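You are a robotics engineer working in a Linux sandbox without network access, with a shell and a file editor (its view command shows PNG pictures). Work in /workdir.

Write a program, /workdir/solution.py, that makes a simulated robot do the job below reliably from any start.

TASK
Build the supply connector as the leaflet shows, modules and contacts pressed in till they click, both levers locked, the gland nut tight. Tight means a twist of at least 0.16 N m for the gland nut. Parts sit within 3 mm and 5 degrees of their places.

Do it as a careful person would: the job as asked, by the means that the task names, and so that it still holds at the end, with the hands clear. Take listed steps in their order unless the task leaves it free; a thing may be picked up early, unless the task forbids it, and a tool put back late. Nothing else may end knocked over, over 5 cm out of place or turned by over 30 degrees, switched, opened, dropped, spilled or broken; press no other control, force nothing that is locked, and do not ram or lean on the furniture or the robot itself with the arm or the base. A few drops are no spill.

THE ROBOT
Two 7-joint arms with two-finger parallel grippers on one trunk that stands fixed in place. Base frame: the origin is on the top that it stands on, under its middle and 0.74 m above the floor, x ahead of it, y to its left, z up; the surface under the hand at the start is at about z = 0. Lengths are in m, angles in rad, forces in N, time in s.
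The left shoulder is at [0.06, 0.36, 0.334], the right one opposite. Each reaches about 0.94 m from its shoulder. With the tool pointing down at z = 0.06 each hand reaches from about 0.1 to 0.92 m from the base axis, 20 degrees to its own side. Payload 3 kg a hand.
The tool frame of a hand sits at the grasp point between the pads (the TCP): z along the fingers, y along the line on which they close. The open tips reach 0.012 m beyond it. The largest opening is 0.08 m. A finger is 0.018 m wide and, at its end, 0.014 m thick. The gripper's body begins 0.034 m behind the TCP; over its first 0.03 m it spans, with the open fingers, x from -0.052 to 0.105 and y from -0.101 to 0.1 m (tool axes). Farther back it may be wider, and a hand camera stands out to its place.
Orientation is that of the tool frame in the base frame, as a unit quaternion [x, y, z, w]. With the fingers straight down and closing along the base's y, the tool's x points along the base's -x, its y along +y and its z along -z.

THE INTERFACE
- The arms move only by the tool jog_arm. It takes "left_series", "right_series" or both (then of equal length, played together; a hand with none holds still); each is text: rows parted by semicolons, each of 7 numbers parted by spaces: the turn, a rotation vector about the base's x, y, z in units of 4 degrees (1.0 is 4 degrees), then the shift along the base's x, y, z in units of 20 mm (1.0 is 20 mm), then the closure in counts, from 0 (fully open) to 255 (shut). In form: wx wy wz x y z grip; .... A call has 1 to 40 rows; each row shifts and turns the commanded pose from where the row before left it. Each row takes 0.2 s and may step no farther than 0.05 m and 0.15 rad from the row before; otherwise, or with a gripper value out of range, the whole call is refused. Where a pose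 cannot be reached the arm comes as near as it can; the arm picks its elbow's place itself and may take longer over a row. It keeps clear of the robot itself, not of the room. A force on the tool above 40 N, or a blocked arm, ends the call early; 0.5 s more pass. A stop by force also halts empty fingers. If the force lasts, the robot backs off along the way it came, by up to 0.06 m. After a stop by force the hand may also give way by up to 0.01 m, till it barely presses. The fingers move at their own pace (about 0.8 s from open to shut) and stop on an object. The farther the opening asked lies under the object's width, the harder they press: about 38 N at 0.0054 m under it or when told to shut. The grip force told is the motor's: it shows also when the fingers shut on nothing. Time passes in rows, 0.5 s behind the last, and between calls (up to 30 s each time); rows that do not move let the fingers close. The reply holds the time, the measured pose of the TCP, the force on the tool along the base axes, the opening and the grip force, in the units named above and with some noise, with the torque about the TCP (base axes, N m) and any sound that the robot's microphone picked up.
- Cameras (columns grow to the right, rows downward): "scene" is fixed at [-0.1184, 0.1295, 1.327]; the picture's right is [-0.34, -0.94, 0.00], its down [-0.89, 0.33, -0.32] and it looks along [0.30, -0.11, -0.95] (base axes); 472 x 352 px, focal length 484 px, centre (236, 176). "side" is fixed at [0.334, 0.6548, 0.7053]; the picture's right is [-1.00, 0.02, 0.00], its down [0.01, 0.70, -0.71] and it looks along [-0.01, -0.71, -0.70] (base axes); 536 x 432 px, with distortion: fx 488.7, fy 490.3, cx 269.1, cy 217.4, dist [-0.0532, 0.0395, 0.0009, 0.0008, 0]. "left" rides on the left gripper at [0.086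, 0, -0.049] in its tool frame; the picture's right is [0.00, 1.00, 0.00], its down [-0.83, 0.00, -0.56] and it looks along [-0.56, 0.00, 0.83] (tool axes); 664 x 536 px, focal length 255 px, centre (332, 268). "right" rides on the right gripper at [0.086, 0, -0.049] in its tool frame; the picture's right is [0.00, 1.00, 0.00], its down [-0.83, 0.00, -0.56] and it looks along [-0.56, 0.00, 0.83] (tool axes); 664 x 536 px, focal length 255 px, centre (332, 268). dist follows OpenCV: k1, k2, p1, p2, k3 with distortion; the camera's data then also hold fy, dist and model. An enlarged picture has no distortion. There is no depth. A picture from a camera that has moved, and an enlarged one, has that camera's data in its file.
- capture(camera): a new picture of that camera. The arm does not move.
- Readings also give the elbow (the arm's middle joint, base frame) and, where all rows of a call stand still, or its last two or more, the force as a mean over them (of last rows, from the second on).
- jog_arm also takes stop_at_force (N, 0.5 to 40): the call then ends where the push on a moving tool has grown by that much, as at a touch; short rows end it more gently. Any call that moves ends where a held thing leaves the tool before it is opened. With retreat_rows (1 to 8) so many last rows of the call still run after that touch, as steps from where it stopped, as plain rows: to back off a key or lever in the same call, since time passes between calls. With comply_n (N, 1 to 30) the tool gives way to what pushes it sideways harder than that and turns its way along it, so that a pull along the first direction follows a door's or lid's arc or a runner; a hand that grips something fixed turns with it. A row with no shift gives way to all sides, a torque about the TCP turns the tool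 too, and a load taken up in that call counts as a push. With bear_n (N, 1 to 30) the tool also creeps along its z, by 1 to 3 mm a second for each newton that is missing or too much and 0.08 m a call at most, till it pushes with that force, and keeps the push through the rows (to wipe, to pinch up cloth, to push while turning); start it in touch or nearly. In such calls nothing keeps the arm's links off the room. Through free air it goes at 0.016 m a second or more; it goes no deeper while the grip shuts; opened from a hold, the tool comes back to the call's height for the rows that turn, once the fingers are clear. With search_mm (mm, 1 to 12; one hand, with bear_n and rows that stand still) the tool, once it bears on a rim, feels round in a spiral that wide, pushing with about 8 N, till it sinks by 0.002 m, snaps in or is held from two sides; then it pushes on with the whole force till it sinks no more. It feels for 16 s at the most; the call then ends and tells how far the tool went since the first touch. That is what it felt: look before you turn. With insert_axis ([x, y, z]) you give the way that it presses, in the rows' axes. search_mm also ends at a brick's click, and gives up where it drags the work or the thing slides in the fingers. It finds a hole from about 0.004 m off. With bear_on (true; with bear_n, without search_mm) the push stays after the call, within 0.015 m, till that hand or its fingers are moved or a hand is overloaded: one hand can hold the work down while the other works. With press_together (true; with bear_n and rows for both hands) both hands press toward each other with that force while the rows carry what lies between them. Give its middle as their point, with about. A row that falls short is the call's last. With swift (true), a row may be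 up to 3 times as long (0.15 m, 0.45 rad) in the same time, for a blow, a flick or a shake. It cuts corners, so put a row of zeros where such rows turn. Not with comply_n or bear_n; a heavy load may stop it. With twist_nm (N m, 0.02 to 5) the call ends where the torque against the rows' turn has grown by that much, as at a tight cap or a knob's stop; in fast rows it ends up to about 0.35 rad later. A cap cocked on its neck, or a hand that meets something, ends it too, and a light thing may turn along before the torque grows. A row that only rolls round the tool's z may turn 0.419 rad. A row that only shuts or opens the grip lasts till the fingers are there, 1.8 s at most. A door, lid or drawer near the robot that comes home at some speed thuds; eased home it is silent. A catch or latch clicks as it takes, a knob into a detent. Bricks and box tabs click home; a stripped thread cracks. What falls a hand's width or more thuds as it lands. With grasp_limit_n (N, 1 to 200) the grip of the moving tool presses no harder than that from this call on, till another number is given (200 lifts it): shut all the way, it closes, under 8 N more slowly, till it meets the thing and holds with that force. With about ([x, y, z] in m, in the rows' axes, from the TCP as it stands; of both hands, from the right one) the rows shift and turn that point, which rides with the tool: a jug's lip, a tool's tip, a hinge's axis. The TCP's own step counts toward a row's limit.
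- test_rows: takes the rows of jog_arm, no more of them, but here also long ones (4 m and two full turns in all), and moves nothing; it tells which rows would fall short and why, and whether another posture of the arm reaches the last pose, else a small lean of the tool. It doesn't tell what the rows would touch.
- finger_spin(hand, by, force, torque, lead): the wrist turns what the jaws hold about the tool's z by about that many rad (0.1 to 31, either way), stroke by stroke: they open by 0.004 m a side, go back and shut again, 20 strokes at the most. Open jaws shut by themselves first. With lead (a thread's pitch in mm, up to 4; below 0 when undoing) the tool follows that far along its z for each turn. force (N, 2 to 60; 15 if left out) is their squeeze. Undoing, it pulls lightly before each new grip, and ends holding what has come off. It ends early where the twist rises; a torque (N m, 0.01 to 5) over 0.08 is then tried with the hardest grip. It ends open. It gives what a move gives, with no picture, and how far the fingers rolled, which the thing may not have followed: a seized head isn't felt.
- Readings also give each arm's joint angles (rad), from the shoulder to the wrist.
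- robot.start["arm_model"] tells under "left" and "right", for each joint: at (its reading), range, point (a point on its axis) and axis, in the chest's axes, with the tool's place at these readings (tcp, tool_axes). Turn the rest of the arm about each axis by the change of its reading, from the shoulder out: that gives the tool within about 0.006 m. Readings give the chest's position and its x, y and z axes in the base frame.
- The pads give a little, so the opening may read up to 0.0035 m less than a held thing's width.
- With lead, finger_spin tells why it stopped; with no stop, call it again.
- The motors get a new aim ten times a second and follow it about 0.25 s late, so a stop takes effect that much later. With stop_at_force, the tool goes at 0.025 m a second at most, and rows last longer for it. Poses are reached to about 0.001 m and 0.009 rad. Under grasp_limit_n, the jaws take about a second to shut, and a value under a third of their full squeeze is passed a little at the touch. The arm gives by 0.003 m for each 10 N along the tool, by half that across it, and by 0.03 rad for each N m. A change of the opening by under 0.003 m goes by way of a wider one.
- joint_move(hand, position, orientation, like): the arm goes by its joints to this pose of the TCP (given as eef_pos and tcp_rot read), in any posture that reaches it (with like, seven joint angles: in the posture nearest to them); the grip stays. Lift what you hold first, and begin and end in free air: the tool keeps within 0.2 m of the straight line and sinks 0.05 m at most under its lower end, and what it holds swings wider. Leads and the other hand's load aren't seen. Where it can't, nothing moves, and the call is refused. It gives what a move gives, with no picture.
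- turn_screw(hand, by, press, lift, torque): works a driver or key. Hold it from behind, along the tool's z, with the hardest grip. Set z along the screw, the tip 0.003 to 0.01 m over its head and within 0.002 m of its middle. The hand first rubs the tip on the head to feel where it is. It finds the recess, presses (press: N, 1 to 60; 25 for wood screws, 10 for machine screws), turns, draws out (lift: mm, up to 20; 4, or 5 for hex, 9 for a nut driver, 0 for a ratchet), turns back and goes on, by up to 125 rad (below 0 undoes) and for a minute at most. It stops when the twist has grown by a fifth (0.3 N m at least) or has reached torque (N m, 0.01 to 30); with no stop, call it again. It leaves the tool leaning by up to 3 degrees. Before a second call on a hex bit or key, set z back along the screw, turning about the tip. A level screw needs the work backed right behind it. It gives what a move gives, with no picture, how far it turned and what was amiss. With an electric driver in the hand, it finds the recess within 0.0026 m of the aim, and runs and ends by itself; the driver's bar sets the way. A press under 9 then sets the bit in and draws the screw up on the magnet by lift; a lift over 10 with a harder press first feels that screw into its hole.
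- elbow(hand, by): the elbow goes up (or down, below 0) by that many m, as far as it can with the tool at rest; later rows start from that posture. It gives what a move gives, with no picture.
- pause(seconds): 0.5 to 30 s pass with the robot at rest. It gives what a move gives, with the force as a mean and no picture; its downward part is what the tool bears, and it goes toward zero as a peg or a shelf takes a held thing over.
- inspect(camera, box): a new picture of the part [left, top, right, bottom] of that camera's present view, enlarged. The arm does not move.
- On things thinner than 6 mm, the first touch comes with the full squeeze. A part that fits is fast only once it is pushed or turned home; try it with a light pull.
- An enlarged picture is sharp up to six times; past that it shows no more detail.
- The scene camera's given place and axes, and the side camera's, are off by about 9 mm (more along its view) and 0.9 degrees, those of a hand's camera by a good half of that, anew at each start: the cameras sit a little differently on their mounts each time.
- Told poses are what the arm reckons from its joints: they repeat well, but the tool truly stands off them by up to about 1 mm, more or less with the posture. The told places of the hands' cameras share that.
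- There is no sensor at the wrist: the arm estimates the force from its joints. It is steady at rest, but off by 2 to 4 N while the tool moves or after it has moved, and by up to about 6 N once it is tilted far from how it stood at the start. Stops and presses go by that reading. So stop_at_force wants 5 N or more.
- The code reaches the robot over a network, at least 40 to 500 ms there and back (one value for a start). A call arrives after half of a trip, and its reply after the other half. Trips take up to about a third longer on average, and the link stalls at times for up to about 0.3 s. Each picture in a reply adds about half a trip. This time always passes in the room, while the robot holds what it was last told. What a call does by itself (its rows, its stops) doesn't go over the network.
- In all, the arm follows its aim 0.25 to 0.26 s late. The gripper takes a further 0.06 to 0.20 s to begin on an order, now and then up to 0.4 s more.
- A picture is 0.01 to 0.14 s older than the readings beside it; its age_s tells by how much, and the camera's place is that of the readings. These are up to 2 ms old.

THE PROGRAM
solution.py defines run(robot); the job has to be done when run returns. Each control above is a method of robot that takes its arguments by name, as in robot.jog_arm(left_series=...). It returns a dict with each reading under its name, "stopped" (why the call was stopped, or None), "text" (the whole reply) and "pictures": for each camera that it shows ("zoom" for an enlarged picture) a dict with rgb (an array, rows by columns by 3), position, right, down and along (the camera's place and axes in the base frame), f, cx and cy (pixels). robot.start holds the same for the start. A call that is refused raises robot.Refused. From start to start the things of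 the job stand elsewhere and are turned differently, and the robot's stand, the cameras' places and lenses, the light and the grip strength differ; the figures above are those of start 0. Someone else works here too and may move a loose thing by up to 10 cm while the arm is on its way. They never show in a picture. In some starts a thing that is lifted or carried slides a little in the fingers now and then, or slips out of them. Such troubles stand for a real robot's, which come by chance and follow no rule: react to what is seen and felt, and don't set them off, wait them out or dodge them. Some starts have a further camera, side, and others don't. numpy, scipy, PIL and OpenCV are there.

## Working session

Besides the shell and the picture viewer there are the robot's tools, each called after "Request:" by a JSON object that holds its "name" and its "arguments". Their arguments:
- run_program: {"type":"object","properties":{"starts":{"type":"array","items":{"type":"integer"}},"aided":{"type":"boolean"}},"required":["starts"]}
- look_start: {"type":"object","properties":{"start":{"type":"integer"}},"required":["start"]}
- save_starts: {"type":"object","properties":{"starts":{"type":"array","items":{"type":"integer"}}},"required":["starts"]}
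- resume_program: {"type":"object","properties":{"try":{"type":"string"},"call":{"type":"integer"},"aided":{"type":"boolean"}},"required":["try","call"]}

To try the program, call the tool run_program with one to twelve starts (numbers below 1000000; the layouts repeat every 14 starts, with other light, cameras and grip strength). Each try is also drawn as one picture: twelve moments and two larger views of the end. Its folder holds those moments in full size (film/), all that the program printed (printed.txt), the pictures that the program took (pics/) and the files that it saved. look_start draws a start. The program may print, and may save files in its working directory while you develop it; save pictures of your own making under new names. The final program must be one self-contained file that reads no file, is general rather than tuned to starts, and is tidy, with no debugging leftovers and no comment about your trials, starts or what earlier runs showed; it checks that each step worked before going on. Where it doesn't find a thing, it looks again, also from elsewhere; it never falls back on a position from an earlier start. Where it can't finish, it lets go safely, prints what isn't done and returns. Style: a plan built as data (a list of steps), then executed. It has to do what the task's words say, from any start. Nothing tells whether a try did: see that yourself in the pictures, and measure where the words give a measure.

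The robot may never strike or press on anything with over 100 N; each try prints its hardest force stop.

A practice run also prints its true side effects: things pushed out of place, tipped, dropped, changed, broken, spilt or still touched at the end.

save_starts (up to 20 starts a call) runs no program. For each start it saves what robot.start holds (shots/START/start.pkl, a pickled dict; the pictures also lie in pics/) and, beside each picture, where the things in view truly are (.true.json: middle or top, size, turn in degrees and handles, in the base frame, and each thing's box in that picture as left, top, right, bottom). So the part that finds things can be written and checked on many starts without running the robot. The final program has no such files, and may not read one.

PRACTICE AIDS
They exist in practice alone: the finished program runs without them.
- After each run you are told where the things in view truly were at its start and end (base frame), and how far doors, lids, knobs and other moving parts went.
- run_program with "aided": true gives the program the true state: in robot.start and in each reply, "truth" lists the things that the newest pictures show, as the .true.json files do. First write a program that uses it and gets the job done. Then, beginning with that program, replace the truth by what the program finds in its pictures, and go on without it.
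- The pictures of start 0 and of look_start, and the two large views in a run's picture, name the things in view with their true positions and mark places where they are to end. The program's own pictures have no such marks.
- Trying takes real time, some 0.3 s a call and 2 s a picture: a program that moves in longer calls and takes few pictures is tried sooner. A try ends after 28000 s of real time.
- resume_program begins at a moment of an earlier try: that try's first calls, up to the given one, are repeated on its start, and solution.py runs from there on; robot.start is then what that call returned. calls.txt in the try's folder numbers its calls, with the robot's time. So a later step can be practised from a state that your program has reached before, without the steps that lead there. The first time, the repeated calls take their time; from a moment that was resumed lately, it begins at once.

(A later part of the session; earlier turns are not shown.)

```bash
cd /workdir && cat src/h_grasps.py
```

```text
# ------------------------------------------------------------------ grasps

HOVER = 0.055
LEANS = np.radians([0, 15, 30, 35, 40, 45, 50, 60, 75, 90, 105, 120, 130, 135, 140, 145, 150, 165, 180])
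PLAYS = np.array([16, 10, 6, 4]) * MM      # by how much the fingers open wider than a part that they take
LETTING_GO = 4 * MM


def spots(xs, ys, zs, cost=lambda x, y, z: 0):
    return [(x, y, z, cost(x, y, z)) for x, y, z in product(xs, ys, zs)]


# For each kind: closing lines, each with the width and with places for the middle of the pads and their costs.
# All is in mm and in the part's axes.
GRIPS = {
    "frame": [(X, 38.6, spots([0], range(-56, 57, 14), (20, 22, 9), lambda x, y, z: abs(y) / 30 + abs(z - 20) / 5)),
              (Y, 43.2, spots([0], [0], [19], lambda x, y, z: 3))],
    "module": [(X, 30, spots([0], (-5.5, 0, 5.5), (10, 20, 27, 32), lambda x, y, z: abs(y) / 5 + abs(z - 27) / 6)),
               (Y, 18, spots((-6, 0, 6), [0], (10, 20, 30), lambda x, y, z: 2 + abs(x) / 6)),
               (Z, 36, spots([0], (-5.5, 5.5), [18]))],
    "contact": [(X, 11, spots([0], (0, -4, 4, -6, 6, -8, 8), (24, 28, 32), lambda x, y, z: y * y / 16 + abs(z - 28) / 6)),
                (X, 8, spots([0], (-7, 7, -9, 9), [5], lambda x, y, z: 9)), (Z, 34, spots((-5.5, -8), [0], [17]))],
    "gasket": [(X, 57.2, spots([0], (-20, -10, 10, 20), (6.5, 8, 9.5, 10.5), lambda x, y, z: abs(y) / 10 + 0.7 * (z - 6.5))),
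               (Y, 5.2, spots((-10, 0, 10), (-79.5, 79.5), [10.5], lambda x, y, z: 5 + abs(x) / 10)),
               (X, 5.2, spots((-26, 26), (-30, 0, 30), [10.5], lambda x, y, z: 5 + abs(y) / 30))],
    "hood": [(X, 55.4, spots([0], range(-36, 37, 12), [52], lambda x, y, z: abs(y) / 10)),
             *[(rot(Z, yaw * DEG) @ X, 27.8, spots([0], [0], (77, 80), lambda x, y, z: z / 3 - 23)) for yaw in range(0, 180, 30)]],
    "plug": [(X, 18.8, spots([0], (-5, 0, 5), (12, 18, 23), lambda x, y, z: abs(y) / 2.5 + abs(z - 23) / 6)),
             (Z, 24, spots([-3], [0], [12]))],
    "nut": [(X, 34, spots([0], (-5, 0, 5), (8, 11.5, 14), lambda x, y, z: abs(y) / 2 + abs(z - 11.5) / 3)),
            (Y, 39.3, spots([0], [0], [9], lambda x, y, z: 4)), (Z, 26, spots([0], [0], [13]))],
}


@dataclass
class Grasp:
    tool: Pose          # in the part's axes
    width: float
    cost: float = 0.0
    openings: tuple = (0, np.inf)       # between which the fingers get past the part


@dataclass
class Goals:
    """Poses that a part may be brought to, each with a surcharge.

    It comes down to them from the height of its approach; with none, it is above them already.
    """
    poses: list
    surcharges: np.ndarray
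    approach: float


@dataclass(frozen=True)
class Nudge:
    """By how much the hand stands off a grasp where there is no room for it; the closing fingers bring the part along."""
    skew: float = 0.0       # about the vertical
    offset: float = 0.0     # along the closing line
    leeway: float = 0.0     # how much of the safety margin round the hand's body is given up

    def apply(self, p, R):
        R = rot(Z, self.skew) @ R
        return p + R[..., 1] * self.offset, R

    def tool(self, pose):
        return Pose(*self.apply(pose.p, pose.R))


NUDGES = sorted((Nudge(skew * DEG, offset * MM, leeway * MM)
                 for skew, offset, leeway in product((0, 17, -17, 30, -30), (0, 12, -12, 26, -26), (0, 4))),
                key=lambda nudge: (nudge.leeway, abs(nudge.skew) + 30 * abs(nudge.offset)))


@dataclass
class Pick:
    """How a hand takes a part."""
    hand: str
    grasp: Grasp
    nudge: Nudge
    pose: Pose          # the part's, among those in which it looks the same
    opening: float
    postures: np.ndarray
    cost: float


def shows_both_ends(held):
    """Whether the hand's camera has both ends of a gasket in its picture."""
    ends = (CAMERA.inv() * held)(np.array([[0, 86, 6], [0, -86, 6]]) * MM)
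    return (np.abs(ends[:, 1]) < ends[:, 2]).all()


@cache
def grasps(kind):
    """The grasps in which the hand's body keeps off the part, the cheapest first."""
    def gap(tool, spheres):
        return (SHAPES[kind].solids.distance(tool(spheres[:, :3])) - spheres[:, 3]).min()

    found = []
    for line, width, places in GRIPS[kind]:
        by_the_ends = line is Z
        leans = np.unique([LEANS, -LEANS]) if SHAPES[kind].symmetry or not by_the_ends else [0]
        for (*spot, cost), lean, closing in product(places, leans, (line, -line)):
            along = rot(line, lean) @ (X if by_the_ends else -Z)
            tool = Pose(np.array(spot) * MM - along * PAD_MIDDLE, np.c_[np.cross(closing, along), closing, along])
            openings = [opening for opening in width * MM + PLAYS if all(
                gap(backed(tool, back), finger_spheres(opening)) > 0.7 * MM for back in (0, 8 * MM, 16 * MM))]
            if openings and gap(tool, HAND_SPHERES) > 2 * MM:
                widest = WIDEST if openings[0] == width * MM + PLAYS[0] else openings[0]
                cost += (6 if by_the_ends else 3 * abs(lean)) + 3 * (kind == "gasket" and not shows_both_ends(tool.inv()))
                found.append(Grasp(tool, width * MM, cost, (openings[-1], widest)))
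    return sorted(found, key=lambda grasp: grasp.cost)


def twins(thing, pose):
    """The poses in which a thing looks the same; a round one has its x level in the first."""
    if thing.shape.symmetry == 0:
        pose = pose * Pose(R=rot(Z, np.arctan2(-pose.R[2, 0], pose.R[2, 1] + 1e-9)))
    angles = np.linspace(0, 2 * np.pi, thing.shape.symmetry or 24, endpoint=False)
    poses = look_alikes(thing.shape, pose) if thing.kind in ("gasket", "plug") else [pose]
    return [pose * Pose(R=rot(Z, angle)) for pose in poses for angle in angles]


def backed(tool, distance=HOVER):
    return tool.shifted(-tool.R[:, 2] * distance)


def room_costs(space, options, poses, play, nudge=None):
    """What it costs for want of room to use each grasp (rows) on a part at each of some poses; inf if it can't be.

    The hand leaves straight up. To take a part (with a nudge, which may be none at all) it comes along its fingers.
    """
    part_p, part_R = np.array([pose.p for pose in poses]), np.array([pose.R for pose in poses])
    p = part_p + np.einsum("kij,nj->nki", part_R, [grasp.tool.p for grasp in options])
    p, R = (nudge or Nudge()).apply(p, part_R @ np.array([grasp.tool.R for grasp in options])[:, None])
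    wider, leeway = (play + 2 * abs(nudge.offset), nudge.leeway) if nudge else (play, 0)
    checks = [(0, 0, wider), (0, 0, -MM), (0.4 * HOVER, 0, LETTING_GO)]
    checks += [(0, 0.4 * HOVER, wider), (0, HOVER, wider)] * bool(nudge)
    widths = np.array([[grasp.width] for grasp in options])
    possible = np.array([[not nudge or grasp.openings[0] <= grasp.width + wider <= grasp.openings[1]] for grasp in options])
    slack = np.where(possible & (R[..., 2, 2] < -0.4) & (np.abs(R[..., 2, 1]) < 0.4), ROOMY, -1)
    for width, (up, back, extra) in product(np.unique(widths), checks):
        rows = (widths == width) & (slack > 0)
        if rows.any():
            there = space.tool_slack(p[rows] + Z * up - R[rows][..., 2] * back, R[rows], width + extra, leeway)
            slack[rows] = np.minimum(slack[rows], there)
    return np.where(slack > 0, MM / (np.abs(slack) + MM) + 4 * np.abs(R[..., 2, 1]) + 1 + R[..., 2, 2], np.inf)


def handiest(cell, space, tools, costs, approach=None, start=None):
    """Cost and number of the best of some tool poses that an arm can come to, and its postures on the way there.

    It comes down from a height, or else along its fingers.
    """
    best = np.inf, None, None
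    for k in np.argsort(costs)[:24]:
        if costs[k] < best[0] - 0.5:
            way = [tools[k].shifted(Z * (approach or HOVER))] + [backed(tools[k])] * (approach is None)
            q, cost = cell.ranked(space.hand, *space.postures_along([tools[k], *way]), start)
            if len(q) and costs[k] + 0.5 * cost[0] < best[0]:
                best = costs[k] + 0.5 * cost[0], k, q
    return best


def plan_pick(cell, thing, goals, nudge=Nudge()):
    """The handiest way to take a thing so that it can be brought to one of some goals; None if there is none."""
    starts, random = twins(thing, thing.pose), np.random.default_rng(cell.tries)
    if not goals.approach:
        starts = [min(starts, key=lambda pose: pose.gap(goals.poses[0])[1])]
    spaces = {hand: cell.space(hand, [thing], other_at_rest=True) for hand in HANDS}
    whims = dict(zip(HANDS, random.uniform(0, max(cell.tries - 1, 0), 2)))
    plays = PLAYS[:2] if nudge.skew else PLAYS
    best_cost, best, options = np.inf, None, grasps(thing.kind)
    for first in range(0, len(options), 40):
        batch = [grasp for grasp in options[first:first + 40] if grasp.cost < best_cost - 1.5]
        if not batch:
            break
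        taking = np.stack([room_costs(spaces["left"], batch, starts, play, nudge) + 0.7 * k
                           for k, play in enumerate(plays)], 2)
        usable = np.flatnonzero(np.isfinite(taking).any((1, 2)))
        if not len(usable):
            continue
        batch, taking = [batch[n] for n in usable], taking[usable]
        leaving = room_costs(spaces["left"], batch, goals.poses, LETTING_GO) + goals.surcharges
        own = [grasp.cost + 2 * cell.failed_grasps.count(grasp.cost) for grasp in batch]
        own += random.uniform(0, max(cell.tries - 1, 0), len(batch))
        least = own + taking.min((1, 2)) + leaving.min(1)
        for n, hand in product(np.argsort(least)[:12], HANDS):
            if least[n] + whims[hand] < best_cost - 1.5:
                grasp, space = batch[n], spaces[hand]
                tools = [nudge.tool(pose * grasp.tool) for pose in starts]
                cost, k, q = handiest(cell, space, tools, taking[n].min(1), start=REST_POSTURE)
                if cost < np.inf:
                    tools = [pose * grasp.tool for pose in goals.poses]
                    cost += own[n] + whims[hand] + handiest(cell, space, tools, leaving[n], goals.approach, q[0])[0]
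                if cost < best_cost:
                    opening = grasp.width + plays[taking[n, k].argmin()] + 2 * abs(nudge.offset)
                    best_cost, best = cost, Pick(hand, grasp, nudge, starts[k], opening, q, cost)
    DEBUG("pick", thing.name, best and (best.hand, show(best.grasp.tool), round(best.opening * 1e3), round(best_cost, 1), nudge))
    return best


def plan_delivery(cell, hand, goals):
    """The number of the best goal for the part as it sits in the fingers, and the postures above it; or Nones."""
    thing, held = cell.loads[hand]
    space, grasp = cell.space(hand, [thing]), Grasp(held.inv(), max(cell.opening(hand), thing.width))
    costs = room_costs(space, [grasp], goals.poses, LETTING_GO)[0] + goals.surcharges
    return handiest(cell, space, [pose * grasp.tool for pose in goals.poses], costs, goals.approach)[1:]


def ways_to_lie(thing):
    """The attitudes in which a part may be put down, the most useful first."""
    if thing.kind == "contact":
        return [ON_FACE, np.eye(3)]
    return [np.eye(3), *SORTS[thing.kind].tumbles, UPSIDE_DOWN]


def free_spots(cell, thing):
    """Goals for putting a thing down on open bench."""
    solids = cell.solids([thing]) + FEET + STAND + COLUMNS
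    places = np.array(list(product(np.arange(0.2, 0.49, 0.02), cell.housing.p[1] + np.arange(-0.44, 0.45, 0.02), [0.004])))
    room = solids.distance(places, 0.2) - thing.shape.radius
    merit = np.minimum(room, 0.08) - 0.04 * np.linalg.norm(places - thing.middle, axis=1)
    poses, surcharges = [], []
    for _ in range(4):
        k = merit.argmax()
        for (rank, attitude), yaw in product(enumerate(ways_to_lie(thing)), np.arange(12) * 30 * DEG):
            for spin in (0, np.pi) if attitude[2, 2] < 0.9 else (0,):
                pose = resting(thing.shape, rot(Z, yaw) @ attitude @ rot(Z, spin)).shifted(places[k] * [1, 1, 0])
                if solids.distance(pose(thing.shape.skin), 0.02).min() > 8 * MM:
                    poses += [pose.shifted(Z * drop * MM) for drop in (0, 4)]
                    surcharges += [5 * rank + 20 * (0.08 - merit[k]) + drop for drop in (0, 4)]
        merit = merit - 0.05 * (np.linalg.norm(places - places[k], axis=1) < 0.12)
    return Goals(poses or [thing.pose], np.array(surcharges or [0.0]), HOVER)
```

```bash
cd /workdir && cat src/z_plan.py src/f_cell.py
```

```text
# ---------------------------------------------------------------- the plan

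@dataclass
class Step:
    title: str
    action: object
    arguments: tuple = ()
    tries: int = 7


def raise_hands(cell):
    for hand in HANDS:
        rise(cell, hand, max(0.36 - cell.tool(hand).p[2], 0))


def survey(cell):
    search(cell)
    if missing(cell):
        print("Not seen so far:", ", ".join(missing(cell)))


NUT_SEAT = Pose(Z * 72.4 * MM)
PLAN = [
    Step("raising the hands", raise_hands),
    Step("finding the housing", find_housing, tries=2),
    *[Step(f"calibrating the {hand} camera", calibrate, (hand,), 4) for hand in HANDS],
    Step("finding the parts", survey, tries=2),
    Step("the frame in the housing", fit_part, ("frame", "housing", Pose(Z * 40 * MM))),
    *[Step(f"the {name} in the frame", fit_part, (name, "frame", Pose([0, (2.5 - k) * POCKET_PITCH, 3 * MM])))
      for k, name in enumerate(MODULES)],
    *[Step(f"the {name} in the black module", fit_part, (name, "black module", Pose([side * HOLE_OFFSET, 0, 20 * MM])))
      for name, side in zip(SORTS["contact"].names, (1, -1))],
    Step("the gasket on the housing", fit_part, ("gasket", "housing", Pose(Z * 36 * MM))),
    Step("the hood on the housing", fit_part, ("hood", "housing", Pose(Z * 42 * MM))),
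    *[Step(f"locking the {name}", lock_lever, (name,), 6) for name in LEVERS],
    Step("the plug in the hood", fit_part, ("plug", "hood", Pose(Z * 66 * MM))),
    Step("the nut on the hood", fit_part, ("nut", "hood", NUT_SEAT)),
    Step("tightening the nut", tighten_nut, (NUT_SEAT, 68 * MM, 0.3), 4),
]


def recover(cell):
    """After a failed try: lifts the hands clear and puts down what they hold."""
    for hand in HANDS:
        if cell.loads[hand] and cell.loads[hand][0].gives and cell.opening(hand) > 0.054:
            set_down_blindly(cell, hand)    # round the modules the gasket springs back, and slips if it is drawn off
        for _ in range(3):
            try:
                if cell.tool(hand).p[2] < 0.19:
                    rise(cell, hand, min(0.19 - cell.tool(hand).p[2], 0.05))
                if cell.loads[hand]:
                    put_down(cell, hand)
                break
            except (Trouble, cell.robot.Refused) as trouble:
                print(f"While clearing the {hand} hand: {trouble}")
        if cell.loads[hand]:
            set_down_blindly(cell, hand)


def set_down_blindly(cell, hand):
    """Lowers the held part until it touches whatever is under it, and lets it go."""
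    thing = cell.loads[hand][0]
    try:
        cell.jog(hand, [cell.tool(hand).shifted(-Z * cell.tool(hand).p[2])], 0.025, stop_at_force=6)
        let_go(cell, hand)
        cell.lose(thing, "was set down out of place")
    except Lost as lost:
        print(lost)


def carry_out(cell, step):
    cell.grasps_used = []
    for cell.tries in range(step.tries):
        cell.failed_grasps = list(cell.grasps_used)
        DEBUG("=====", step.title, cell.tries, checkpoint(cell, step))
        try:
            step.action(cell, *step.arguments)
            return True
        except (Trouble, cell.robot.Refused, ValueError, LookupError) as trouble:
            DEBUG("" if isinstance(trouble, (Trouble, cell.robot.Refused)) else "BUG " + traceback.format_exc())
            print(f"Trouble with {step.title}: {trouble}")
            recover(cell)
    return False


def withdraw(cell):
    for hand in HANDS:
        try:
            cell.rest(hand)
        except Trouble as trouble:
            print(f"The {hand} arm stays where it is: {trouble}")


def execute(cell, plan):
    for number, step in enumerate(plan):
        if not carry_out(cell, step):
            print("Not done:", "; ".join(left.title for left in plan[number:]))
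            break
    else:
        print("The connector is built.")
    withdraw(cell)


def run(robot):
    execute(Cell(robot), PLAN)


# ---------------------------------------------------- the robot in its cell

WIDEST = 0.08
REST_POSTURE = np.array([0.0, -0.45, 0.0, 1.6, 0.0, 1.0, 0.0])
PAD_MIDDLE = 3.5 * MM
FINGER_TIP = 12.5 * MM
CLEAR_SIGHT = rot(Y, -16 * DEG) @ Z     # from the camera through the part of its picture that the fingers leave free


@dataclass
class Thing:
    name: str
    kind: str
    pose: Pose
    fitted: bool = False
    latched_in: str = ""    # the name of the thing that it has clicked into
    jammed: bool = False    # it stands askew in its seat and has to come out again
    seat: Pose = None       # where it is to go
    width: float = 0.0      # between the fingers, as it was last taken
    squash: float = 1.0     # the share of its width that the fingers leave a soft thing

    @property
    def shape(self):
        shape = SHAPES.get(self.name, SHAPES[self.kind])
        return shape.narrowed(self.squash) if self.squash < 1 else shape

    @property
    def gives(self):
        """Whether it squashes in the grip that it was last taken in."""
        return self.kind == "gasket" and self.width > 0.02

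    @property
    def middle(self):
        return self.pose(self.shape.middle)

    def solids(self):
        return self.shape.solids.placed(self.pose)


def finger_solids(opening):
    half = opening / 2 / MM
    solids = block(21, 101, (-130, -34))
    for side in (-1, 1):
        solids += block(9.5, sorted((side * (half + 0.3), side * (half + 15.5))), (-8, 13))
        solids += block(11, sorted((side * (half + 4), side * (half + 26))), (-34, -6))
    return solids


class Cell:
    """The robot, what it has last been told, and what is known of the things around it."""

    def __init__(self, robot):
        self.robot, self.now, self.tools, self.clicks = robot, {}, {}, 0
        self.note(robot.start)
        self.things = {}
        self.last_seen = None       # where the part that was lost last has been
        self.searching = True
        self.tries = 0      # how often the present step has failed
        self.grasps_used, self.failed_grasps = [], []   # in this step, by their costs: mirror images count as one
        self.mounts = {hand: Pose() for hand in HANDS}
        self.aims = {hand: self.tool(hand) for hand in HANDS}
        self.openings = {hand: WIDEST for hand in HANDS}
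        self.loads = {hand: None for hand in HANDS}     # a thing and its pose in the tool's axes

    # readings

    def note(self, reply):
        self.now = {**self.now, "stopped": None, "text": "", **reply}
        self.clicks += sum("heard" in line and ("snap" in line or "click" in line) for line in self.now["text"].splitlines())
        for hand in HANDS:
            if f"{hand}_eef_pos" in reply:
                self.tools[hand] = Pose(reply[f"{hand}_eef_pos"], Rotation.from_quat(reply[f"{hand}_tcp_rot"]).as_matrix())
        return self.now

    def ask(self, control, **arguments):
        return self.note(getattr(self.robot, control)(**arguments))

    def tool(self, hand):
        return self.tools[hand]

    def joints(self, hand):
        return np.array(self.now[f"{hand}_joint angles"])

    def opening(self, hand):
        return self.now[f"{hand}_opening"]

    def force(self, hand):
        return np.array(self.now[f"{hand}_contact_force"])

    # what is where

    @property
    def housing(self):
        return self.things["housing"].pose

    def set_housing(self, pose):
        self.things["housing"] = Thing("housing", "housing", pose, True)
        self.things.update({name: Thing(name, "lever", pose * lever_pose(name, 0), True) for name in LEVERS})

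    def solids(self, without=()):
        """The things on the bench, but for some and those in the hands."""
        skipped = [*without, *(load[0] for load in self.loads.values() if load)]
        return Solids(item for thing in self.things.values() if not any(thing is other for other in skipped)
                      for item in thing.solids().items)

    def lose(self, thing, why):
        """Gives up what was known of a part's place."""
        for hand, load in self.loads.items():
            if load and load[0] is thing:
                thing.pose, self.loads[hand] = self.tool(hand) * load[1], None
        self.last_seen = thing.middle
        del self.things[thing.name]
        raise Lost(f"the {thing.name} {why}")

    def mind_load(self, hand, stopped):
        if self.loads[hand] and stopped:
            self.ask("pause", seconds=0.8)
        if self.loads[hand] and self.opening(hand) < min(4 * MM, self.loads[hand][0].width / 4):
            self.lose(self.loads[hand][0], "slipped out of the fingers")

    def room(self):
        """The bench top, the limits of the work place, and room for whatever has not been seen yet."""
        solids = block(2000, 2000, (-500, 0))
        if "housing" in self.things:
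            limits = block((520, 1500), 2000, (0, 2000)) + block(2000, (-1500, -585), (0, 2000))
            solids += limits.placed(self.housing)
        if "leaflet" not in self.things:
            solids += block((450, 1000), 1000, (0, 270))
        if self.searching:
            solids += block((-100, 1000), 1000, (0, 90))
        return solids

    def space(self, hand, without=(), other_at_rest=False):
        other = HANDS[1 - HANDS.index(hand)]
        other_arm = arm_spheres(link_frames(other, REST_POSTURE if other_at_rest else self.joints(other)))
        load = None
        if self.loads[hand] and self.loads[hand][0].name not in [thing.name for thing in without]:
            thing, held = self.loads[hand]
            load = np.c_[held(thing.shape.skin), np.zeros(len(thing.shape.skin))]
        return Space(hand, self.room() + self.solids(without), other_arm, max(self.opening(hand), 0), load)

    # moves

    def jog(self, hand, poses, speed=0.12, opening=None, rest=0, **options):
        """Straight moves through some poses; returns why the robot stopped short, if it did."""
        if opening is not None:
            self.openings[hand] = opening
        grip = round(255 * (1 - np.clip(self.openings[hand] / WIDEST, 0, 1)))
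        path = [self.aims[hand], *stages([self.aims[hand], *poses], 0.2 * speed, min(0.14, 2 * speed))]
        path += path[-1:] * rest
        rows = [" ".join(f"{number:.5f}" for number in (*turn_of(b.R @ a.R.T) / (4 * DEG), *(b.p - a.p) / 0.02))
                + f" {grip}" for a, b in zip(path, path[1:])]
        for first in range(0, len(rows), 40):
            reply = self.ask("jog_arm", **{f"{hand}_series": ";".join(rows[first:first + 40])}, **options)
            self.aims[hand] = path[min(first + 40, len(rows))]
            stopped = reply["stopped"] or ("out of reach" in reply["text"] and "out of reach")
            if stopped or "bear_n" in options:
                self.aims[hand] = self.tool(hand)
            self.mind_load(hand, stopped)
            if stopped:
                return stopped
        return None

    def settle(self, hand, pose, speed=0.08, within=0.5 * MM):
        """Goes to a pose in free air and takes out what friction in the joints leaves of the way."""
        aim = pose
        for _ in range(3):
            stopped = self.jog(hand, [aim], speed, rest=3)
            if stopped:
                raise Trouble(f"the {hand} hand was stopped: {stopped}")
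            miss = pose.p - self.tool(hand).p
            if np.linalg.norm(miss[:2]) < within:
                return
            aim = aim.shifted(0.5 * miss)

    def set_fingers(self, hand, opening, **options):
        self.jog(hand, [], opening=opening, rest=1, **options)
        return self.opening(hand)

    def grip(self, hand, force):
        """Shuts the fingers with a force and waits until they have come to rest; returns their opening."""
        self.set_fingers(hand, 0, grasp_limit_n=force)
        for _ in range(8 if force < 8 else 0):
            before = self.opening(hand)
            self.ask("pause", seconds=1.0)
            if abs(before - self.opening(hand)) < 0.3 * MM:
                break
        return self.opening(hand)

    def go(self, hand, goals):
        """Takes an arm by its joints to one of some postures (the best first), low and clear of everything."""
        space = self.space(hand)
        for headroom, tries in ((0.06, 30), (0.15, 60), (0.35, 250)):
            path = find_path(space, self.joints(hand), goals[:4], headroom, tries)
            if path:
                break
        else:
            raise Trouble(f"no free way for the {hand} arm")
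        for a, b in zip([self.joints(hand), *path], path):
            for q in gentle_legs(hand, a, b):
                self.swing(hand, q)

    def swing(self, hand, q, splits=3):
        """One joint move; where the robot finds no way for it, two shorter ones."""
        pose = Pose(*tool_frames(hand, q))
        try:
            self.ask("joint_move", hand=hand, position=pose.p.tolist(), like=q.tolist(),
                     orientation=Rotation.from_matrix(pose.R).as_quat().tolist())
        except self.robot.Refused as refusal:
            if not splits:
                raise Trouble(f"the {hand} arm cannot go there: {refusal}") from None
            self.swing(hand, (self.joints(hand) + q) / 2, splits - 1)
            self.swing(hand, q, splits - 1)
            return
        stopped = self.now["stopped"]
        self.aims[hand] = self.tool(hand) if stopped else pose
        self.mind_load(hand, stopped)
        if stopped:
            raise Trouble(f"the {hand} arm was stopped: {stopped}")

    def rest(self, hand):
        if travel(self.joints(hand), REST_POSTURE) > 0.3:
            self.go(hand, REST_POSTURE[None])

    def take_turn(self, hand):
        """Gets the other arm out of the way."""
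        self.rest(HANDS[1 - HANDS.index(hand)])

    def ranked(self, hand, q, slack, start=None):
        """Postures and their costs, the handiest first."""
        cost = travel(q, self.joints(hand) if start is None else start) + 2 * (1 - slack / ROOMY) ** 2
        return q[np.argsort(cost)], np.sort(cost)

    # pictures

    def blinds(self, hand):
        """The parts of the robot that may stand in a camera's way."""
        blinds = finger_solids(self.opening(hand)).placed(self.tool(hand)) + FEET + STAND
        for side in HANDS:
            centres = arm_spheres(link_frames(side, self.joints(side)))
            blinds += Solids((Pose(centre), np.full(3, radius), True)
                             for centre, radius, link in zip(centres, LINK_RADII, LINK_OF) if link < 5 or side != hand)
        return blinds

    def lens(self, hand):
        """The whole view of a hand's camera as it stands, to reckon with; its picture is not a new one."""
        camera = self.tool(hand) * CAMERA
        place = dict(zip(("right", "down", "along"), camera.R.T), position=camera.p)
        return View({**self.robot.start["pictures"][hand], **place}, self.mounts[hand], self.blinds(hand))

    def look(self, hand, points=None):
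        """A new picture from a hand's camera, enlarged so that some points fill it."""
        lens = self.lens(hand)
        if points is None:
            picture = self.ask("capture", camera=hand)["pictures"][hand]
        else:
            pixels = np.clip(lens.project(np.reshape(points, (-1, 3))), 0, lens.size)
            half = lens.size / 2 * np.clip((np.ptp(pixels, axis=0) / lens.size).max(), 1 / 6, 1)
            middle = np.clip((pixels.min(0) + pixels.max(0)) / 2, half, lens.size - half)
            box = [int(round(side)) for side in (*(middle - half), *(middle + half))]
            picture = self.ask("inspect", camera=hand, box=box)["pictures"]["zoom"]
        view = View(picture, self.mounts[hand], lens.blinds)
        self.tools[hand] = view.told * CAMERA.inv()
        return view

    def go_and_see(self, hand, point, eyes, yaws=np.arange(-120, 121, 40) * DEG):
        """Puts a camera at the handiest of some places, looking past the fingers at a point."""
        self.take_turn(hand)
        space, best = self.space(hand), None
        screens = self.solids() + FEET + STAND
        for eye in eyes:
            if screens.hide((point + unit(eye - point) * 0.035)[None], eye)[0]:
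                continue
            for yaw in yaws:
                sight = pointing_down(yaw) @ CLEAR_SIGHT
                R = turn(unit(np.cross(sight, point - eye)) * angle_between(sight, point - eye)) @ pointing_down(yaw)
                tool = Pose(eye - R @ CAMERA.p, R)
                if space.tool_slack(tool.p, tool.R) > 0.012:
                    q, cost = self.ranked(hand, *space.postures_along([tool]))
                    if len(q) and (best is None or cost[0] < best[0]):
                        best = cost[0], q
        if best is None:
            raise Trouble(f"the {hand} camera cannot get there")
        self.go(hand, best[1])


def eyes_round(point, distance, bearings, slants):
    """Places at a distance from a point, at some bearings and slanting from the vertical (in degrees)."""
    return [point + rot(Z, bearing * DEG) @ rot(Y, slant * DEG) @ Z * distance for bearing in bearings for slant in slants]
```

```bash
cd /workdir && cat src/g_survey.py
```

```text
# ------------------------------------------------------------------ survey

@dataclass
class Sort:
    """What there is of one kind on the bench."""
    names: tuple
    reach: float = 0.0      # how far from its middle the thing that bears it may be
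    tumbles: tuple = ()     # how it may lie, if it doesn't stand
    needed: bool = True


ON_FACE, ON_SIDE, UPSIDE_DOWN = rot(X, 90 * DEG), rot(Y, 90 * DEG), rot(Y, 180 * DEG)
SORTS = {
    "tray": Sort(("tray",), needed=False),
    "hood": Sort(("hood",), 0.04, (ON_SIDE,)),
    "frame": Sort(("frame",), 0.04, (ON_SIDE, UPSIDE_DOWN)),
    "gasket": Sort(("gasket",), 0.06),
    "rest": Sort(("rest",), 0.02, needed=False),
    "rack": Sort(("rack",), needed=False),
    "module": Sort(MODULES, 0.006, (ON_FACE, ON_SIDE)),
    "nut": Sort(("nut",), 0.006, (ON_SIDE, UPSIDE_DOWN)),
    "plug": Sort(("plug",), 0.004, (ON_FACE,)),
    "contact": Sort(("first contact", "second contact"), 0.004, tuple(rot(X, np.array([90, 30, 60, 150, 180]) * DEG))),
}
SUPPORTS = ("housing", "tray", "rack", "rest")
REST_HEIGHT = 10 * MM
# Logarithms of red over green, blue over green and brightness, each less the bench's own.
TINTS = {"beige module": (0, 0.07, 0.05), "blue module": (-0.45, 0.57, -0.35), "black module": (-0.05, 0.23, -1.23),
         "green module": (-0.61, -0.17, -0.46), "orange module": (0.43, -0.51, -0.37), "white module": (-0.03, 0.17, 0.21)}
SURE, WORTH_A_LOOK, PROVEN = 0.86, 0.58, 0.47


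@dataclass
class Sighting:
    pose: Pose
    score: float
    views: list


def missing(cell):
    return [name for sort in SORTS.values() for name in sort.names if sort.needed and name not in cell.things]


def hands_for(point):
    return HANDS if point[1] > 0 else HANDS[::-1]


def take_station(cell, point, eyes):
    """Brings one of the cameras to one of some places; tells which, or None."""
    for hand in hands_for(point):
        try:
            cell.go_and_see(hand, point, eyes)
            return hand
        except Trouble:
            continue
    return None


def find_housing(cell):
    shape = SHAPES["housing"]
    for y, bearing in ((0.01, 45), (-0.1, -45), (0.15, 180), (-0.25, 180)):
        point = np.array([0.27, y, 0])
        hand = take_station(cell, point, eyes_round(point, 0.45, bearing + np.array([-45, 0, 45]), (10, 20)))
        if hand:
            fit = spot_fixture([cell.look(hand)], shape, (0.1, -0.45), (0.45, 0.45), (-0.012, 0, 0.012), 3 * MM)
            DEBUG("housing", show(fit.pose), fit.share)
            if fit.share > 0.45:
                cell.set_housing(Pose(fit.pose.p * [1, 1, 0], fit.pose.R))
                return
    raise Trouble("the housing is not to be seen")


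def housing_in(view, housing, others):
    """Where the housing seems to be in a close view from a camera that is not yet calibrated."""
    middle, ways = housing.pose.p[:2], freedom(np.eye(3) * 7 * MM, [Z * 2 * DEG])
    fits = [spot_fixture([view], housing.shape, middle - 0.04, middle + 0.04, height + np.array([-3, 0, 3]) * MM, 3 * MM)
            for height in np.array([-15, -6, 3, 12]) * MM]
    fits = [fit_shape([view], housing.shape, fit.pose, ways, others, 2 * MM, 2) for fit in fits]
    fits = [fit_shape([view], housing.shape, fit.pose, any_way(3 * MM, 1.5 * DEG), others) for fit in fits]
    return max(fits, key=lambda fit: fit.share).pose


def calibrate(cell, hand):
    """Finds how a camera sits on its hand from four looks at the housing."""
    housing, side = cell.things["housing"], 1 if hand == "right" else -1
    others, views, poses = cell.solids([housing]), [], []
    for yaw, y in ((-60, -0.06), (-50, 0.06), (50, 0.06), (60, -0.06)):
        yaw, point = side * (yaw + 7 * cell.tries), housing.pose([0, side * y, 0.03])
        cell.go_and_see(hand, point, eyes_round(point, 0.21, 180 + yaw + np.array([-20, 0, 20]), (20, 30)),
                        (yaw + np.array([-20, 0, 20])) * DEG)
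        views.append(cell.look(hand, housing.pose(cuboid(70, 145, (0, 50)))))
        poses.append(housing_in(views[-1], housing, others))
    mount, pose, error = fit_mount(views, poses, np.r_[outline(40, 100, 8)[:, 0], outline(23, 77, 48)[:, 0]])
    DEBUG("calib", hand, mount.p * 1e3, turn_of(mount.R) / DEG, show(pose), error * 1e3)
    if error > 1.2 * MM:
        raise Trouble(f"the looks of the {hand} camera at the housing do not agree")
    cell.mounts[hand] = mount
    cell.set_housing(Pose(pose.p * [1, 1, 0], pose.R))


def scan(cell, stations, distance, slants, low, high, tile):
    """Enlarged pictures of the tiles of a patch, from stations that are each a point and a bearing from it."""
    counts = np.ceil(np.subtract(high, low) / tile - 0.1).astype(int)
    size = np.subtract(high, low) / counts
    grid = np.array(list(product(np.linspace(-0.02, 1.02, 7), repeat=2)))
    tiles = [np.concatenate([np.c_[low + (grid + index) * size, np.full(len(grid), z)] for z in (0, 0.04)])
             for index in np.ndindex(*counts)]
    views = []
    for point, bearing in stations:
        hand = take_station(cell, point, eyes_round(point, distance, bearing + np.array([-20, 0, 20]), slants))
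        if hand:
            lens = cell.lens(hand)
            for points in tiles:
                seen = in_sight(lens, points, Solids()) & (unit(lens.pose.p - points)[:, 2] > 0.6)
                if seen.mean() > 0.5:
                    views.append(cell.look(hand, points[seen]))
            if "leaflet" not in cell.things and np.cos(bearing * DEG) < 0:
                views.append(cell.look(hand))
    return views


def search_bench(cell, _, bearings):
    middle = cell.housing.p
    low, high = np.array([-0.035, middle[1] - 0.58]), np.array([middle[0] + 0.29, middle[1] + 0.58])
    stations = [(middle + Y * y, bearings[k]) for side in (-1, 1)
                for y, k in ((0.14 * side, 0), (0.14 * side, 1), (0.42 * side, 1), (0.42 * side, 0))]
    views = scan(cell, stations, 0.42, (15, 23), low, high, 0.29)
    if "leaflet" not in cell.things:
        fit = spot_fixture(views, SHAPES["leaflet"], (0.48, middle[1] - 0.4), (0.75, middle[1] + 0.4), (0,), 4 * MM)
        DEBUG("leaflet", show(fit.pose), fit.share)
        if fit.share > 0.3:
            cell.things["leaflet"] = Thing("leaflet", "leaflet", Pose(fit.pose.p * [1, 1, 0], fit.pose.R), True)
    take_stock(cell, views, low, high)


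def search_round(cell, point, bearings, tile=0.3):
    column = np.linspace(point * [1, 1, 0], point * [1, 1, 0] + Z * 0.14, 15)
    top = max([column[0], *column[cell.solids().distance(column) < 5 * MM]], key=lambda place: place[2])
    low, high = point[:2] - 0.15, point[:2] + 0.15
    views = scan(cell, [(top, bearing) for bearing in bearings], 0.3 - top[2] / 2, (18, 28), low, high, tile)
    take_stock(cell, views, low, high)


def search(cell, near=None):
    """Looks for the parts whose places aren't known, first round a point if there is one, and ever more widely."""
    rounds = [(search_round, (180, 90, 0, -90))] * (near is not None) + [
        (search_bench, (180, 0)), (search_round, (135, 45, -45, -135), 0.15), (search_bench, (120, -60))]
    cell.searching = True
    for look, *manner in rounds:
        if missing(cell):
            look(cell, cell.housing.p if near is None else near, *manner)
    cell.searching = False


def take_stock(cell, views, low, high):
    """Finds the missing things in some views of a patch: first on open ground, then among the other things."""
    if not views:
        return
    for thing in list(cell.things.values()):
        if not thing.fitted and has_gone(cell, thing, views):
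            del cell.things[thing.name]
    close_ups = []
    for anywhere in (False, True):
        edge_map, forgotten = EdgeMap(views, low, high), []
        for kind, sort in SORTS.items():
            lacking = sum(name not in cell.things for name in sort.names)
            if not lacking or not missing(cell) or (anywhere and not sort.needed):
                continue
            if not anywhere and sort.reach < 0.01:
                edge_map.forget(clutter(cell, forgotten))
            found = detect(cell, edge_map, views, kind, lacking, anywhere, close_ups)
            edge_map.layers.clear()
            for name, sighting in christened(cell, kind, found):
                cell.things[name] = Thing(name, kind, right_way_round(cell, name, kind, sighting))
                DEBUG("FOUND", name, show(cell.things[name].pose), "%.2f" % sighting.score, anywhere)
        if not missing(cell):
            return


def has_gone(cell, thing, views):
    others = cell.solids([thing])
    views = views_of(views, thing.shape, thing.pose, others)
    return len(views) > 2 and weigh(views, thing.shape, thing.pose, on_the_level(2 * MM, 2 * DEG), others).share < 0.3


def clutter(cell, done):
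    """Solids round the things whose edges could be taken for a small part's, but for those already done."""
    solids = Solids()
    for thing in cell.things.values():
        if thing.name == "housing" and thing.name not in done:
            solids += (block(29, 82.6, (0, 47)) + block((-54, -33), 66, (0, 10))).placed(thing.pose)
        elif thing.name not in (*done, "tray", "rack"):
            solids += thing.solids()
    done[:] = cell.things
    return solids


def detect(cell, edge_map, views, kind, count, anywhere, close_ups):
    """Up to so many sightings of a kind. Those that are doubtful or don't stand upright get a closer look."""
    sort, shape, solids = SORTS[kind], SHAPES[kind], cell.solids()
    loose = [thing for thing in cell.things.values() if thing.kind not in SUPPORTS and not thing.fitted]
    floors = edge_map.floors(cell.solids(loose), sum((thing.solids() for thing in loose), FEET + STAND), sort.reach,
                             0.125 if anywhere else 0.013 * sort.needed)
    if kind == "gasket" and 0 in floors:
        floors[REST_HEIGHT] = floors[0]
    ways = on_the_level(3 * MM, min(10 * DEG, 4 * MM / shape.radius))

    def vetted(sighting):
        if kind == "gasket":
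            ring = np.array(list(product((-26, 26), range(-80, 81, 5), [3]))) * MM
            sighting.score += 0.1 if redness(sighting.views, sighting.pose(ring), solids) > 0.35 else -0.3
        return sighting

    def sightings(attitude, number, handicap):
        for score, pose in edge_map.candidates(shape, attitude, floors, number):
            best = views_of(views, shape, pose, solids)
            fit = weigh(best, shape, pose, ways, solids)
            if solids.distance(fit.pose(shape.skin), 0.01).min() > -4 * MM:
                yield vetted(Sighting(fit.pose, score + fit.share - handicap, best))

    def apart(sighting, others):
        return all(shape.solids.placed(other.pose).distance(sighting.pose(shape.skin)).min() > MM for other in others)

    ranking = list(sightings(np.eye(3), count + 2, 0))
    if sum(sighting.score > SURE for sighting in ranking) < count:
        ranking += [sighting for attitude in sort.tumbles for sighting in sightings(attitude, 4, 0.08)]
    found, most = [], len(close_ups) + count + 3
    for sighting in sorted(ranking, key=lambda sighting: -sighting.score):
        if len(found) == count or sighting.score < WORTH_A_LOOK or not apart(sighting, found):
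            continue
        DEBUG("  cand", kind, show(sighting.pose), "%.2f" % sighting.score)
        if sighting.score > (SURE if sort.needed else 0.75) and sighting.pose.R[2, 2] > 0.99 and not anywhere:
            found.append(sighting)
        elif sort.needed:
            middle = sighting.pose(shape.middle)
            closer = [views for point, size, views in close_ups if np.linalg.norm(point - middle) + shape.radius < size]
            if not closer and len(close_ups) < most:
                closer = [close_views(cell, shape, sighting.pose)]
                close_ups.append((middle, shape.radius + 0.012, closer[0]))
            for views in closer[:1]:
                better = vetted(examine(views, shape, sighting.pose, solids))
                found += [better] * bool(better.score > PROVEN and apart(better, found))
    return found


def look_alikes(shape, pose):
    """A pose and those in which the same box holds the shape another way round."""
    centre = Pose(shape.middle * Z)
    axes = [X] if shape.symmetry != 1 else [X, Y, Z]
    return [pose] + [pose * centre * Pose(R=rot(axis, np.pi)) * centre.inv() for axis in axes]


def close_views(cell, shape, pose):
    """Close pictures of a thing from three sides; if it lies, two of them show its ends."""
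    point, views = pose(shape.middle), []
    lying = abs(pose.R[2, 2]) < 0.9
    bearings = np.arctan2(pose.R[1, 2], pose.R[0, 2]) / DEG + np.array([0, 90, 180]) if lying else (180, 60, -60)
    for bearing in bearings:
        for spread, slants in (((-15, 0, 15), (46,)), ((-40, -20, 0, 20, 40), (25, 36)))[not lying:]:
            hand = take_station(cell, point, eyes_round(point, 0.23 + shape.radius, np.add(bearing, spread), slants))
            if hand:
                views.append(cell.look(hand, point + CORNERS * (shape.radius + 0.012) * [1, 1, 0.5]))
                break
    return views


def examine(views, shape, pose, solids):
    """Fits a thing, which may also lie askew, to some close pictures."""
    point = pose(shape.middle)
    starts = look_alikes(shape, pose) if shape is not SHAPES["module"] else [pose]
    spin = min(15 * DEG, 6 * MM / shape.radius)
    level = [weigh(views, shape, start, freedom(np.diag([4, 4, 2]) * MM, [Z * spin]), solids) for start in starts]
    starts = [fit.pose.turned(tip * spin, point) for fit in level for tip in (0 * X, X, -X, Y, -Y)]
    askew = [weigh(views, shape, start, any_way(4 * MM, spin), solids) for start in starts]
    level, askew = (max(fits, key=Fit.evidence) for fits in (level, askew))
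    fit = askew if askew.share > level.share + 0.05 else level
    DEBUG("    examined", len(views), "level", show(level.pose), "%.2f" % level.share, "askew", show(askew.pose), "%.2f" % askew.share, int(fit.amount))
    return Sighting(fit.pose, fit.share, views)


def look_closely(cell, thing):
    """Finds from three sides how a part lies that may have moved a little."""
    views = close_views(cell, thing.shape, thing.pose)
    sighting = examine(views, thing.shape, thing.pose, cell.solids([thing]))
    if sighting.score < 0.35:
        cell.lose(thing, "is not where it was")
    thing.pose = sighting.pose


def christened(cell, kind, sightings):
    """Pairs of a name and a sighting; modules are told apart by colour and by their holes."""
    if kind != "module" or not sightings:
        return zip((name for name in SORTS[kind].names if name not in cell.things), sightings)
    names = [name for name in MODULES if name not in cell.things or not cell.things[name].fitted]
    solids, costs = cell.solids(), []
    for sighting in sightings:
        points = sighting.pose(np.array(list(product(np.linspace(-15, 15, 9), (-9, -5, 0, 5, 9), np.arange(0, 37, 4)))) * MM)
        ring = polygon(70, 0, 60, sighting.pose.p[:2] / MM)[:, 0]
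        ring = ring[(solids + FEET + STAND).distance(ring) > 6 * MM]
        top = points[points[:, 2] > points[:, 2].max() - 1.5 * MM]
        red, green, blue = colour_at(sighting.views, top, solids) - colour_at(sighting.views, ring, solids)
        tint = np.array([red - green, blue - green, (red + green + blue) / 3])
        holes = [hole_likeness(sighting.views, pose, solids) for pose in look_alikes(SHAPES[kind], sighting.pose)]
        costs.append([np.linalg.norm((tint - TINTS[name]) * [1, 1, 0.4]) + 0.1 * (name in cell.things)
                      - 0.4 * max(likeness[name] for likeness in holes) for name in names])
        DEBUG("  tint", tint.round(2), np.round(costs[-1], 2))
    return [(names[column], sightings[row]) for row, column in zip(*linear_sum_assignment(costs))]


def right_way_round(cell, name, kind, sighting):
    """The pose of a sighted thing once a module's holes and the frame's red key have been heeded."""
    if kind not in ("module", "frame"):
        return sighting.pose
    shape, solids = SHAPES[name], cell.solids()
    ways = on_the_level(9 * MM, 2 * DEG) if kind == "frame" else on_the_level(2 * MM, 3 * DEG)
    fits = [weigh(sighting.views, shape, pose, ways, solids) for pose in look_alikes(shape, sighting.pose)]
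    if kind == "frame":
        key = np.array(list(product((-15, -10, -5), (67.5, 70), (0, 9, 18)))) * MM
        bonuses = [min(redness(sighting.views, fit.pose(key), shape.solids.placed(fit.pose)), 0.5) for fit in fits]
    else:
        bonuses = [0.5 * hole_likeness(sighting.views, fit.pose, solids)[name] for fit in fits]
    merits = [fit.evidence() / max(fits[0].amount, 1) + bonus + 0.12 * (fit.pose.R[2, 2] > 0.9) for fit, bonus in zip(fits, bonuses)]
    DEBUG("  round", name, np.round(merits, 2), np.round(bonuses, 2))
    return fits[int(np.argmax(merits))].pose
```

```bash
cd /workdir && ls runs | tail -8 && ls runs/050_start88 | head -50 && W=220 w/log.sh 050_start88 | head -60; cat w/log.sh; cat w/t61.py; cat src/b_kin.py | sed -n 1,143p | grep -n "FEET\|STAND\|COLUMNS" 
```

```text
047_start82
048_start86
048_start87
048_start88
048_start89
048_start93
049_start93
050_start88
calls.log
calls.txt
film
film.png
pics
printed.txt
s14_0.pkl
s14_1.pkl
s14_2.pkl
s14_3.pkl
s14_4.pkl
s14_5.pkl
s14_6.pkl
solution.py
v125.pkl
v126.pkl
v127.pkl
v128.pkl
v129.pkl
v130.pkl
v131.pkl
v132.pkl
v133.pkl
v134.pkl
v135.pkl
v136.pkl
v137.pkl
v138.pkl
v139.pkl
v140.pkl
v141.pkl
v142.pkl
v143.pkl
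v144.pkl
v145.pkl
v146.pkl
v147.pkl
v148.pkl
v149.pkl
v150.pkl
v151.pkl
v152.pkl
v153.pkl
v154.pkl
v155.pkl
v156.pkl
v157.pkl
v158.pkl
v159.pkl
v160.pkl
===== the gasket on the housing 0 step 14 cpu 0 rss 100
pick gasket ('right', '[ 0.   10.91  9.88] yaw 90.00 tilt 165.00', 73, np.float64(6.2), Nudge(skew=0.0, offset=0.0, leeway=0.0))
loose gasket [ 172.69 -478.84   10.65] yaw -157.81 tilt 0.00 moved [-0.2  0.8  0.6] 0.72 258
gripped 33.5 [-0.3073  0.4391  0.6736]
held gasket moved [ 2.9  0.1 15.3] [ 0.6 25.   0.1] 0.40 84

Trouble with the gasket on the housing: the gasket does not sit in the fingers as it should
pick gasket ('right', '[  0. -20.  14.] yaw 90.00 tilt 180.00', 73, np.float64(12.7), Nudge(skew=0.0, offset=0.0, leeway=0.0))
pick gasket ('right', '[  0. -20.  14.] yaw 90.00 tilt 180.00', 73, np.float64(13.6), Nudge(skew=0.0, offset=0.0, leeway=0.0))
pick gasket ('left', '[  0. -20.  14.] yaw 90.00 tilt 180.00', 73, np.float64(10.1), Nudge(skew=0.0, offset=0.0, leeway=0.0))
pick gasket ('left', '[  0. -20.  14.] yaw 90.00 tilt 180.00', 73, np.float64(9.9), Nudge(skew=0.0, offset=0.0, leeway=0.0))
EXC 391 joint_move it found no way there; nothing moved
EXC from [-0.211, 0.147, -0.794, 2.744, -2.862, -0.572, -0.086] to [0.033, 0.008, -0.481, 2.387, -2.155, -0.179, -0.017]  feet links ['335@0', '379@0', '228@0', '169@0'] hand 79@0 stand links ['316@29', '423@29', '530@29
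While clearing the right hand: the gasket slipped out of the fingers
===== the gasket on the housing 1 step 14 cpu 14 rss 130
    examined 3 level [ 255.04 -181.38   39.22] yaw -0.04 tilt 180.00 0.67 askew [ 254.81 -181.39   39.36] yaw -0.06 tilt 178.62 0.67 275

Trouble with the gasket on the housing: the gasket is nowhere to be seen
===== the gasket on the housing 2 step 14 cpu 58 rss 682
    examined 3 level [ 257.67 -181.48   37.41] yaw -0.11 tilt 0.00 0.58 askew [ 254.6  -179.38   33.18] yaw -0.07 tilt 2.00 0.64 257

Trouble with the gasket on the housing: the gasket is nowhere to be seen
===== the gasket on the housing 3 step 14 cpu 103 rss 728
    examined 3 level [ 255.11 -181.17   32.89] yaw -0.07 tilt 0.00 0.65 askew [ 254.83 -181.18   39.09] yaw -0.05 tilt 178.23 0.65 279
    examined 3 level [ 254.79 -181.04   32.76] yaw -0.07 tilt 0.00 0.67 askew [ 254.49 -181.01   32.84] yaw -0.07 tilt 1.19 0.62 270

Trouble with the gasket on the housing: the gasket is nowhere to be seen
===== the gasket on the housing 4 step 14 cpu 151 rss 728

Trouble with the gasket on the housing: the gasket is nowhere to be seen
===== the gasket on the housing 5 step 14 cpu 193 rss 728

Trouble with the gasket on the housing: the gasket is nowhere to be seen
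===== the gasket on the housing 6 step 14 cpu 241 rss 728

Trouble with the gasket on the housing: the gasket is nowhere to be seen
Not done: the gasket on the housing; the hood on the housing
END
#!/bin/bash
# log.sh RUN [from-pattern]: the program's own lines
f=$(ls -d /workdir/runs/$1* | tail -1)/calls.log
sed -n "/${2:-.}/,\$p" $f | grep -v '^[0-9]\|^     view\|^STATE\|^  cand\|^  tint\|^  round\|^FOUND' | cut -c1-${W:-190}
from dbg import *
import sys
r=sys.argv[1]; ims=[]
for n in map(int,sys.argv[2:]):
    v=load(r,n); name,p,R=v.d['load']; th=v.things[name]; th.width=.0572; th.squash=min((v.d['opening']+1.2*MM)/th.width,1)
    others=sum((t.solids() for k,t in v.things.items() if k!=name),Solids())
    ims.append(label(overlay(v,[(th.shape,v.tool*Pose(p,R))],others),'%d %s'%(n,(p*1e3).round(1))))
grid(ims,3,.85)
140:FEET = arm_feet()
141:COLUMNS = post(70, (50, 330), (60, 360)) + post(70, (50, 330), (60, -360))     # the robot keeps its hands off these
142:STAND = (post(48, (0, 90)) + block((-110, 69), 26, (84, 108))
```

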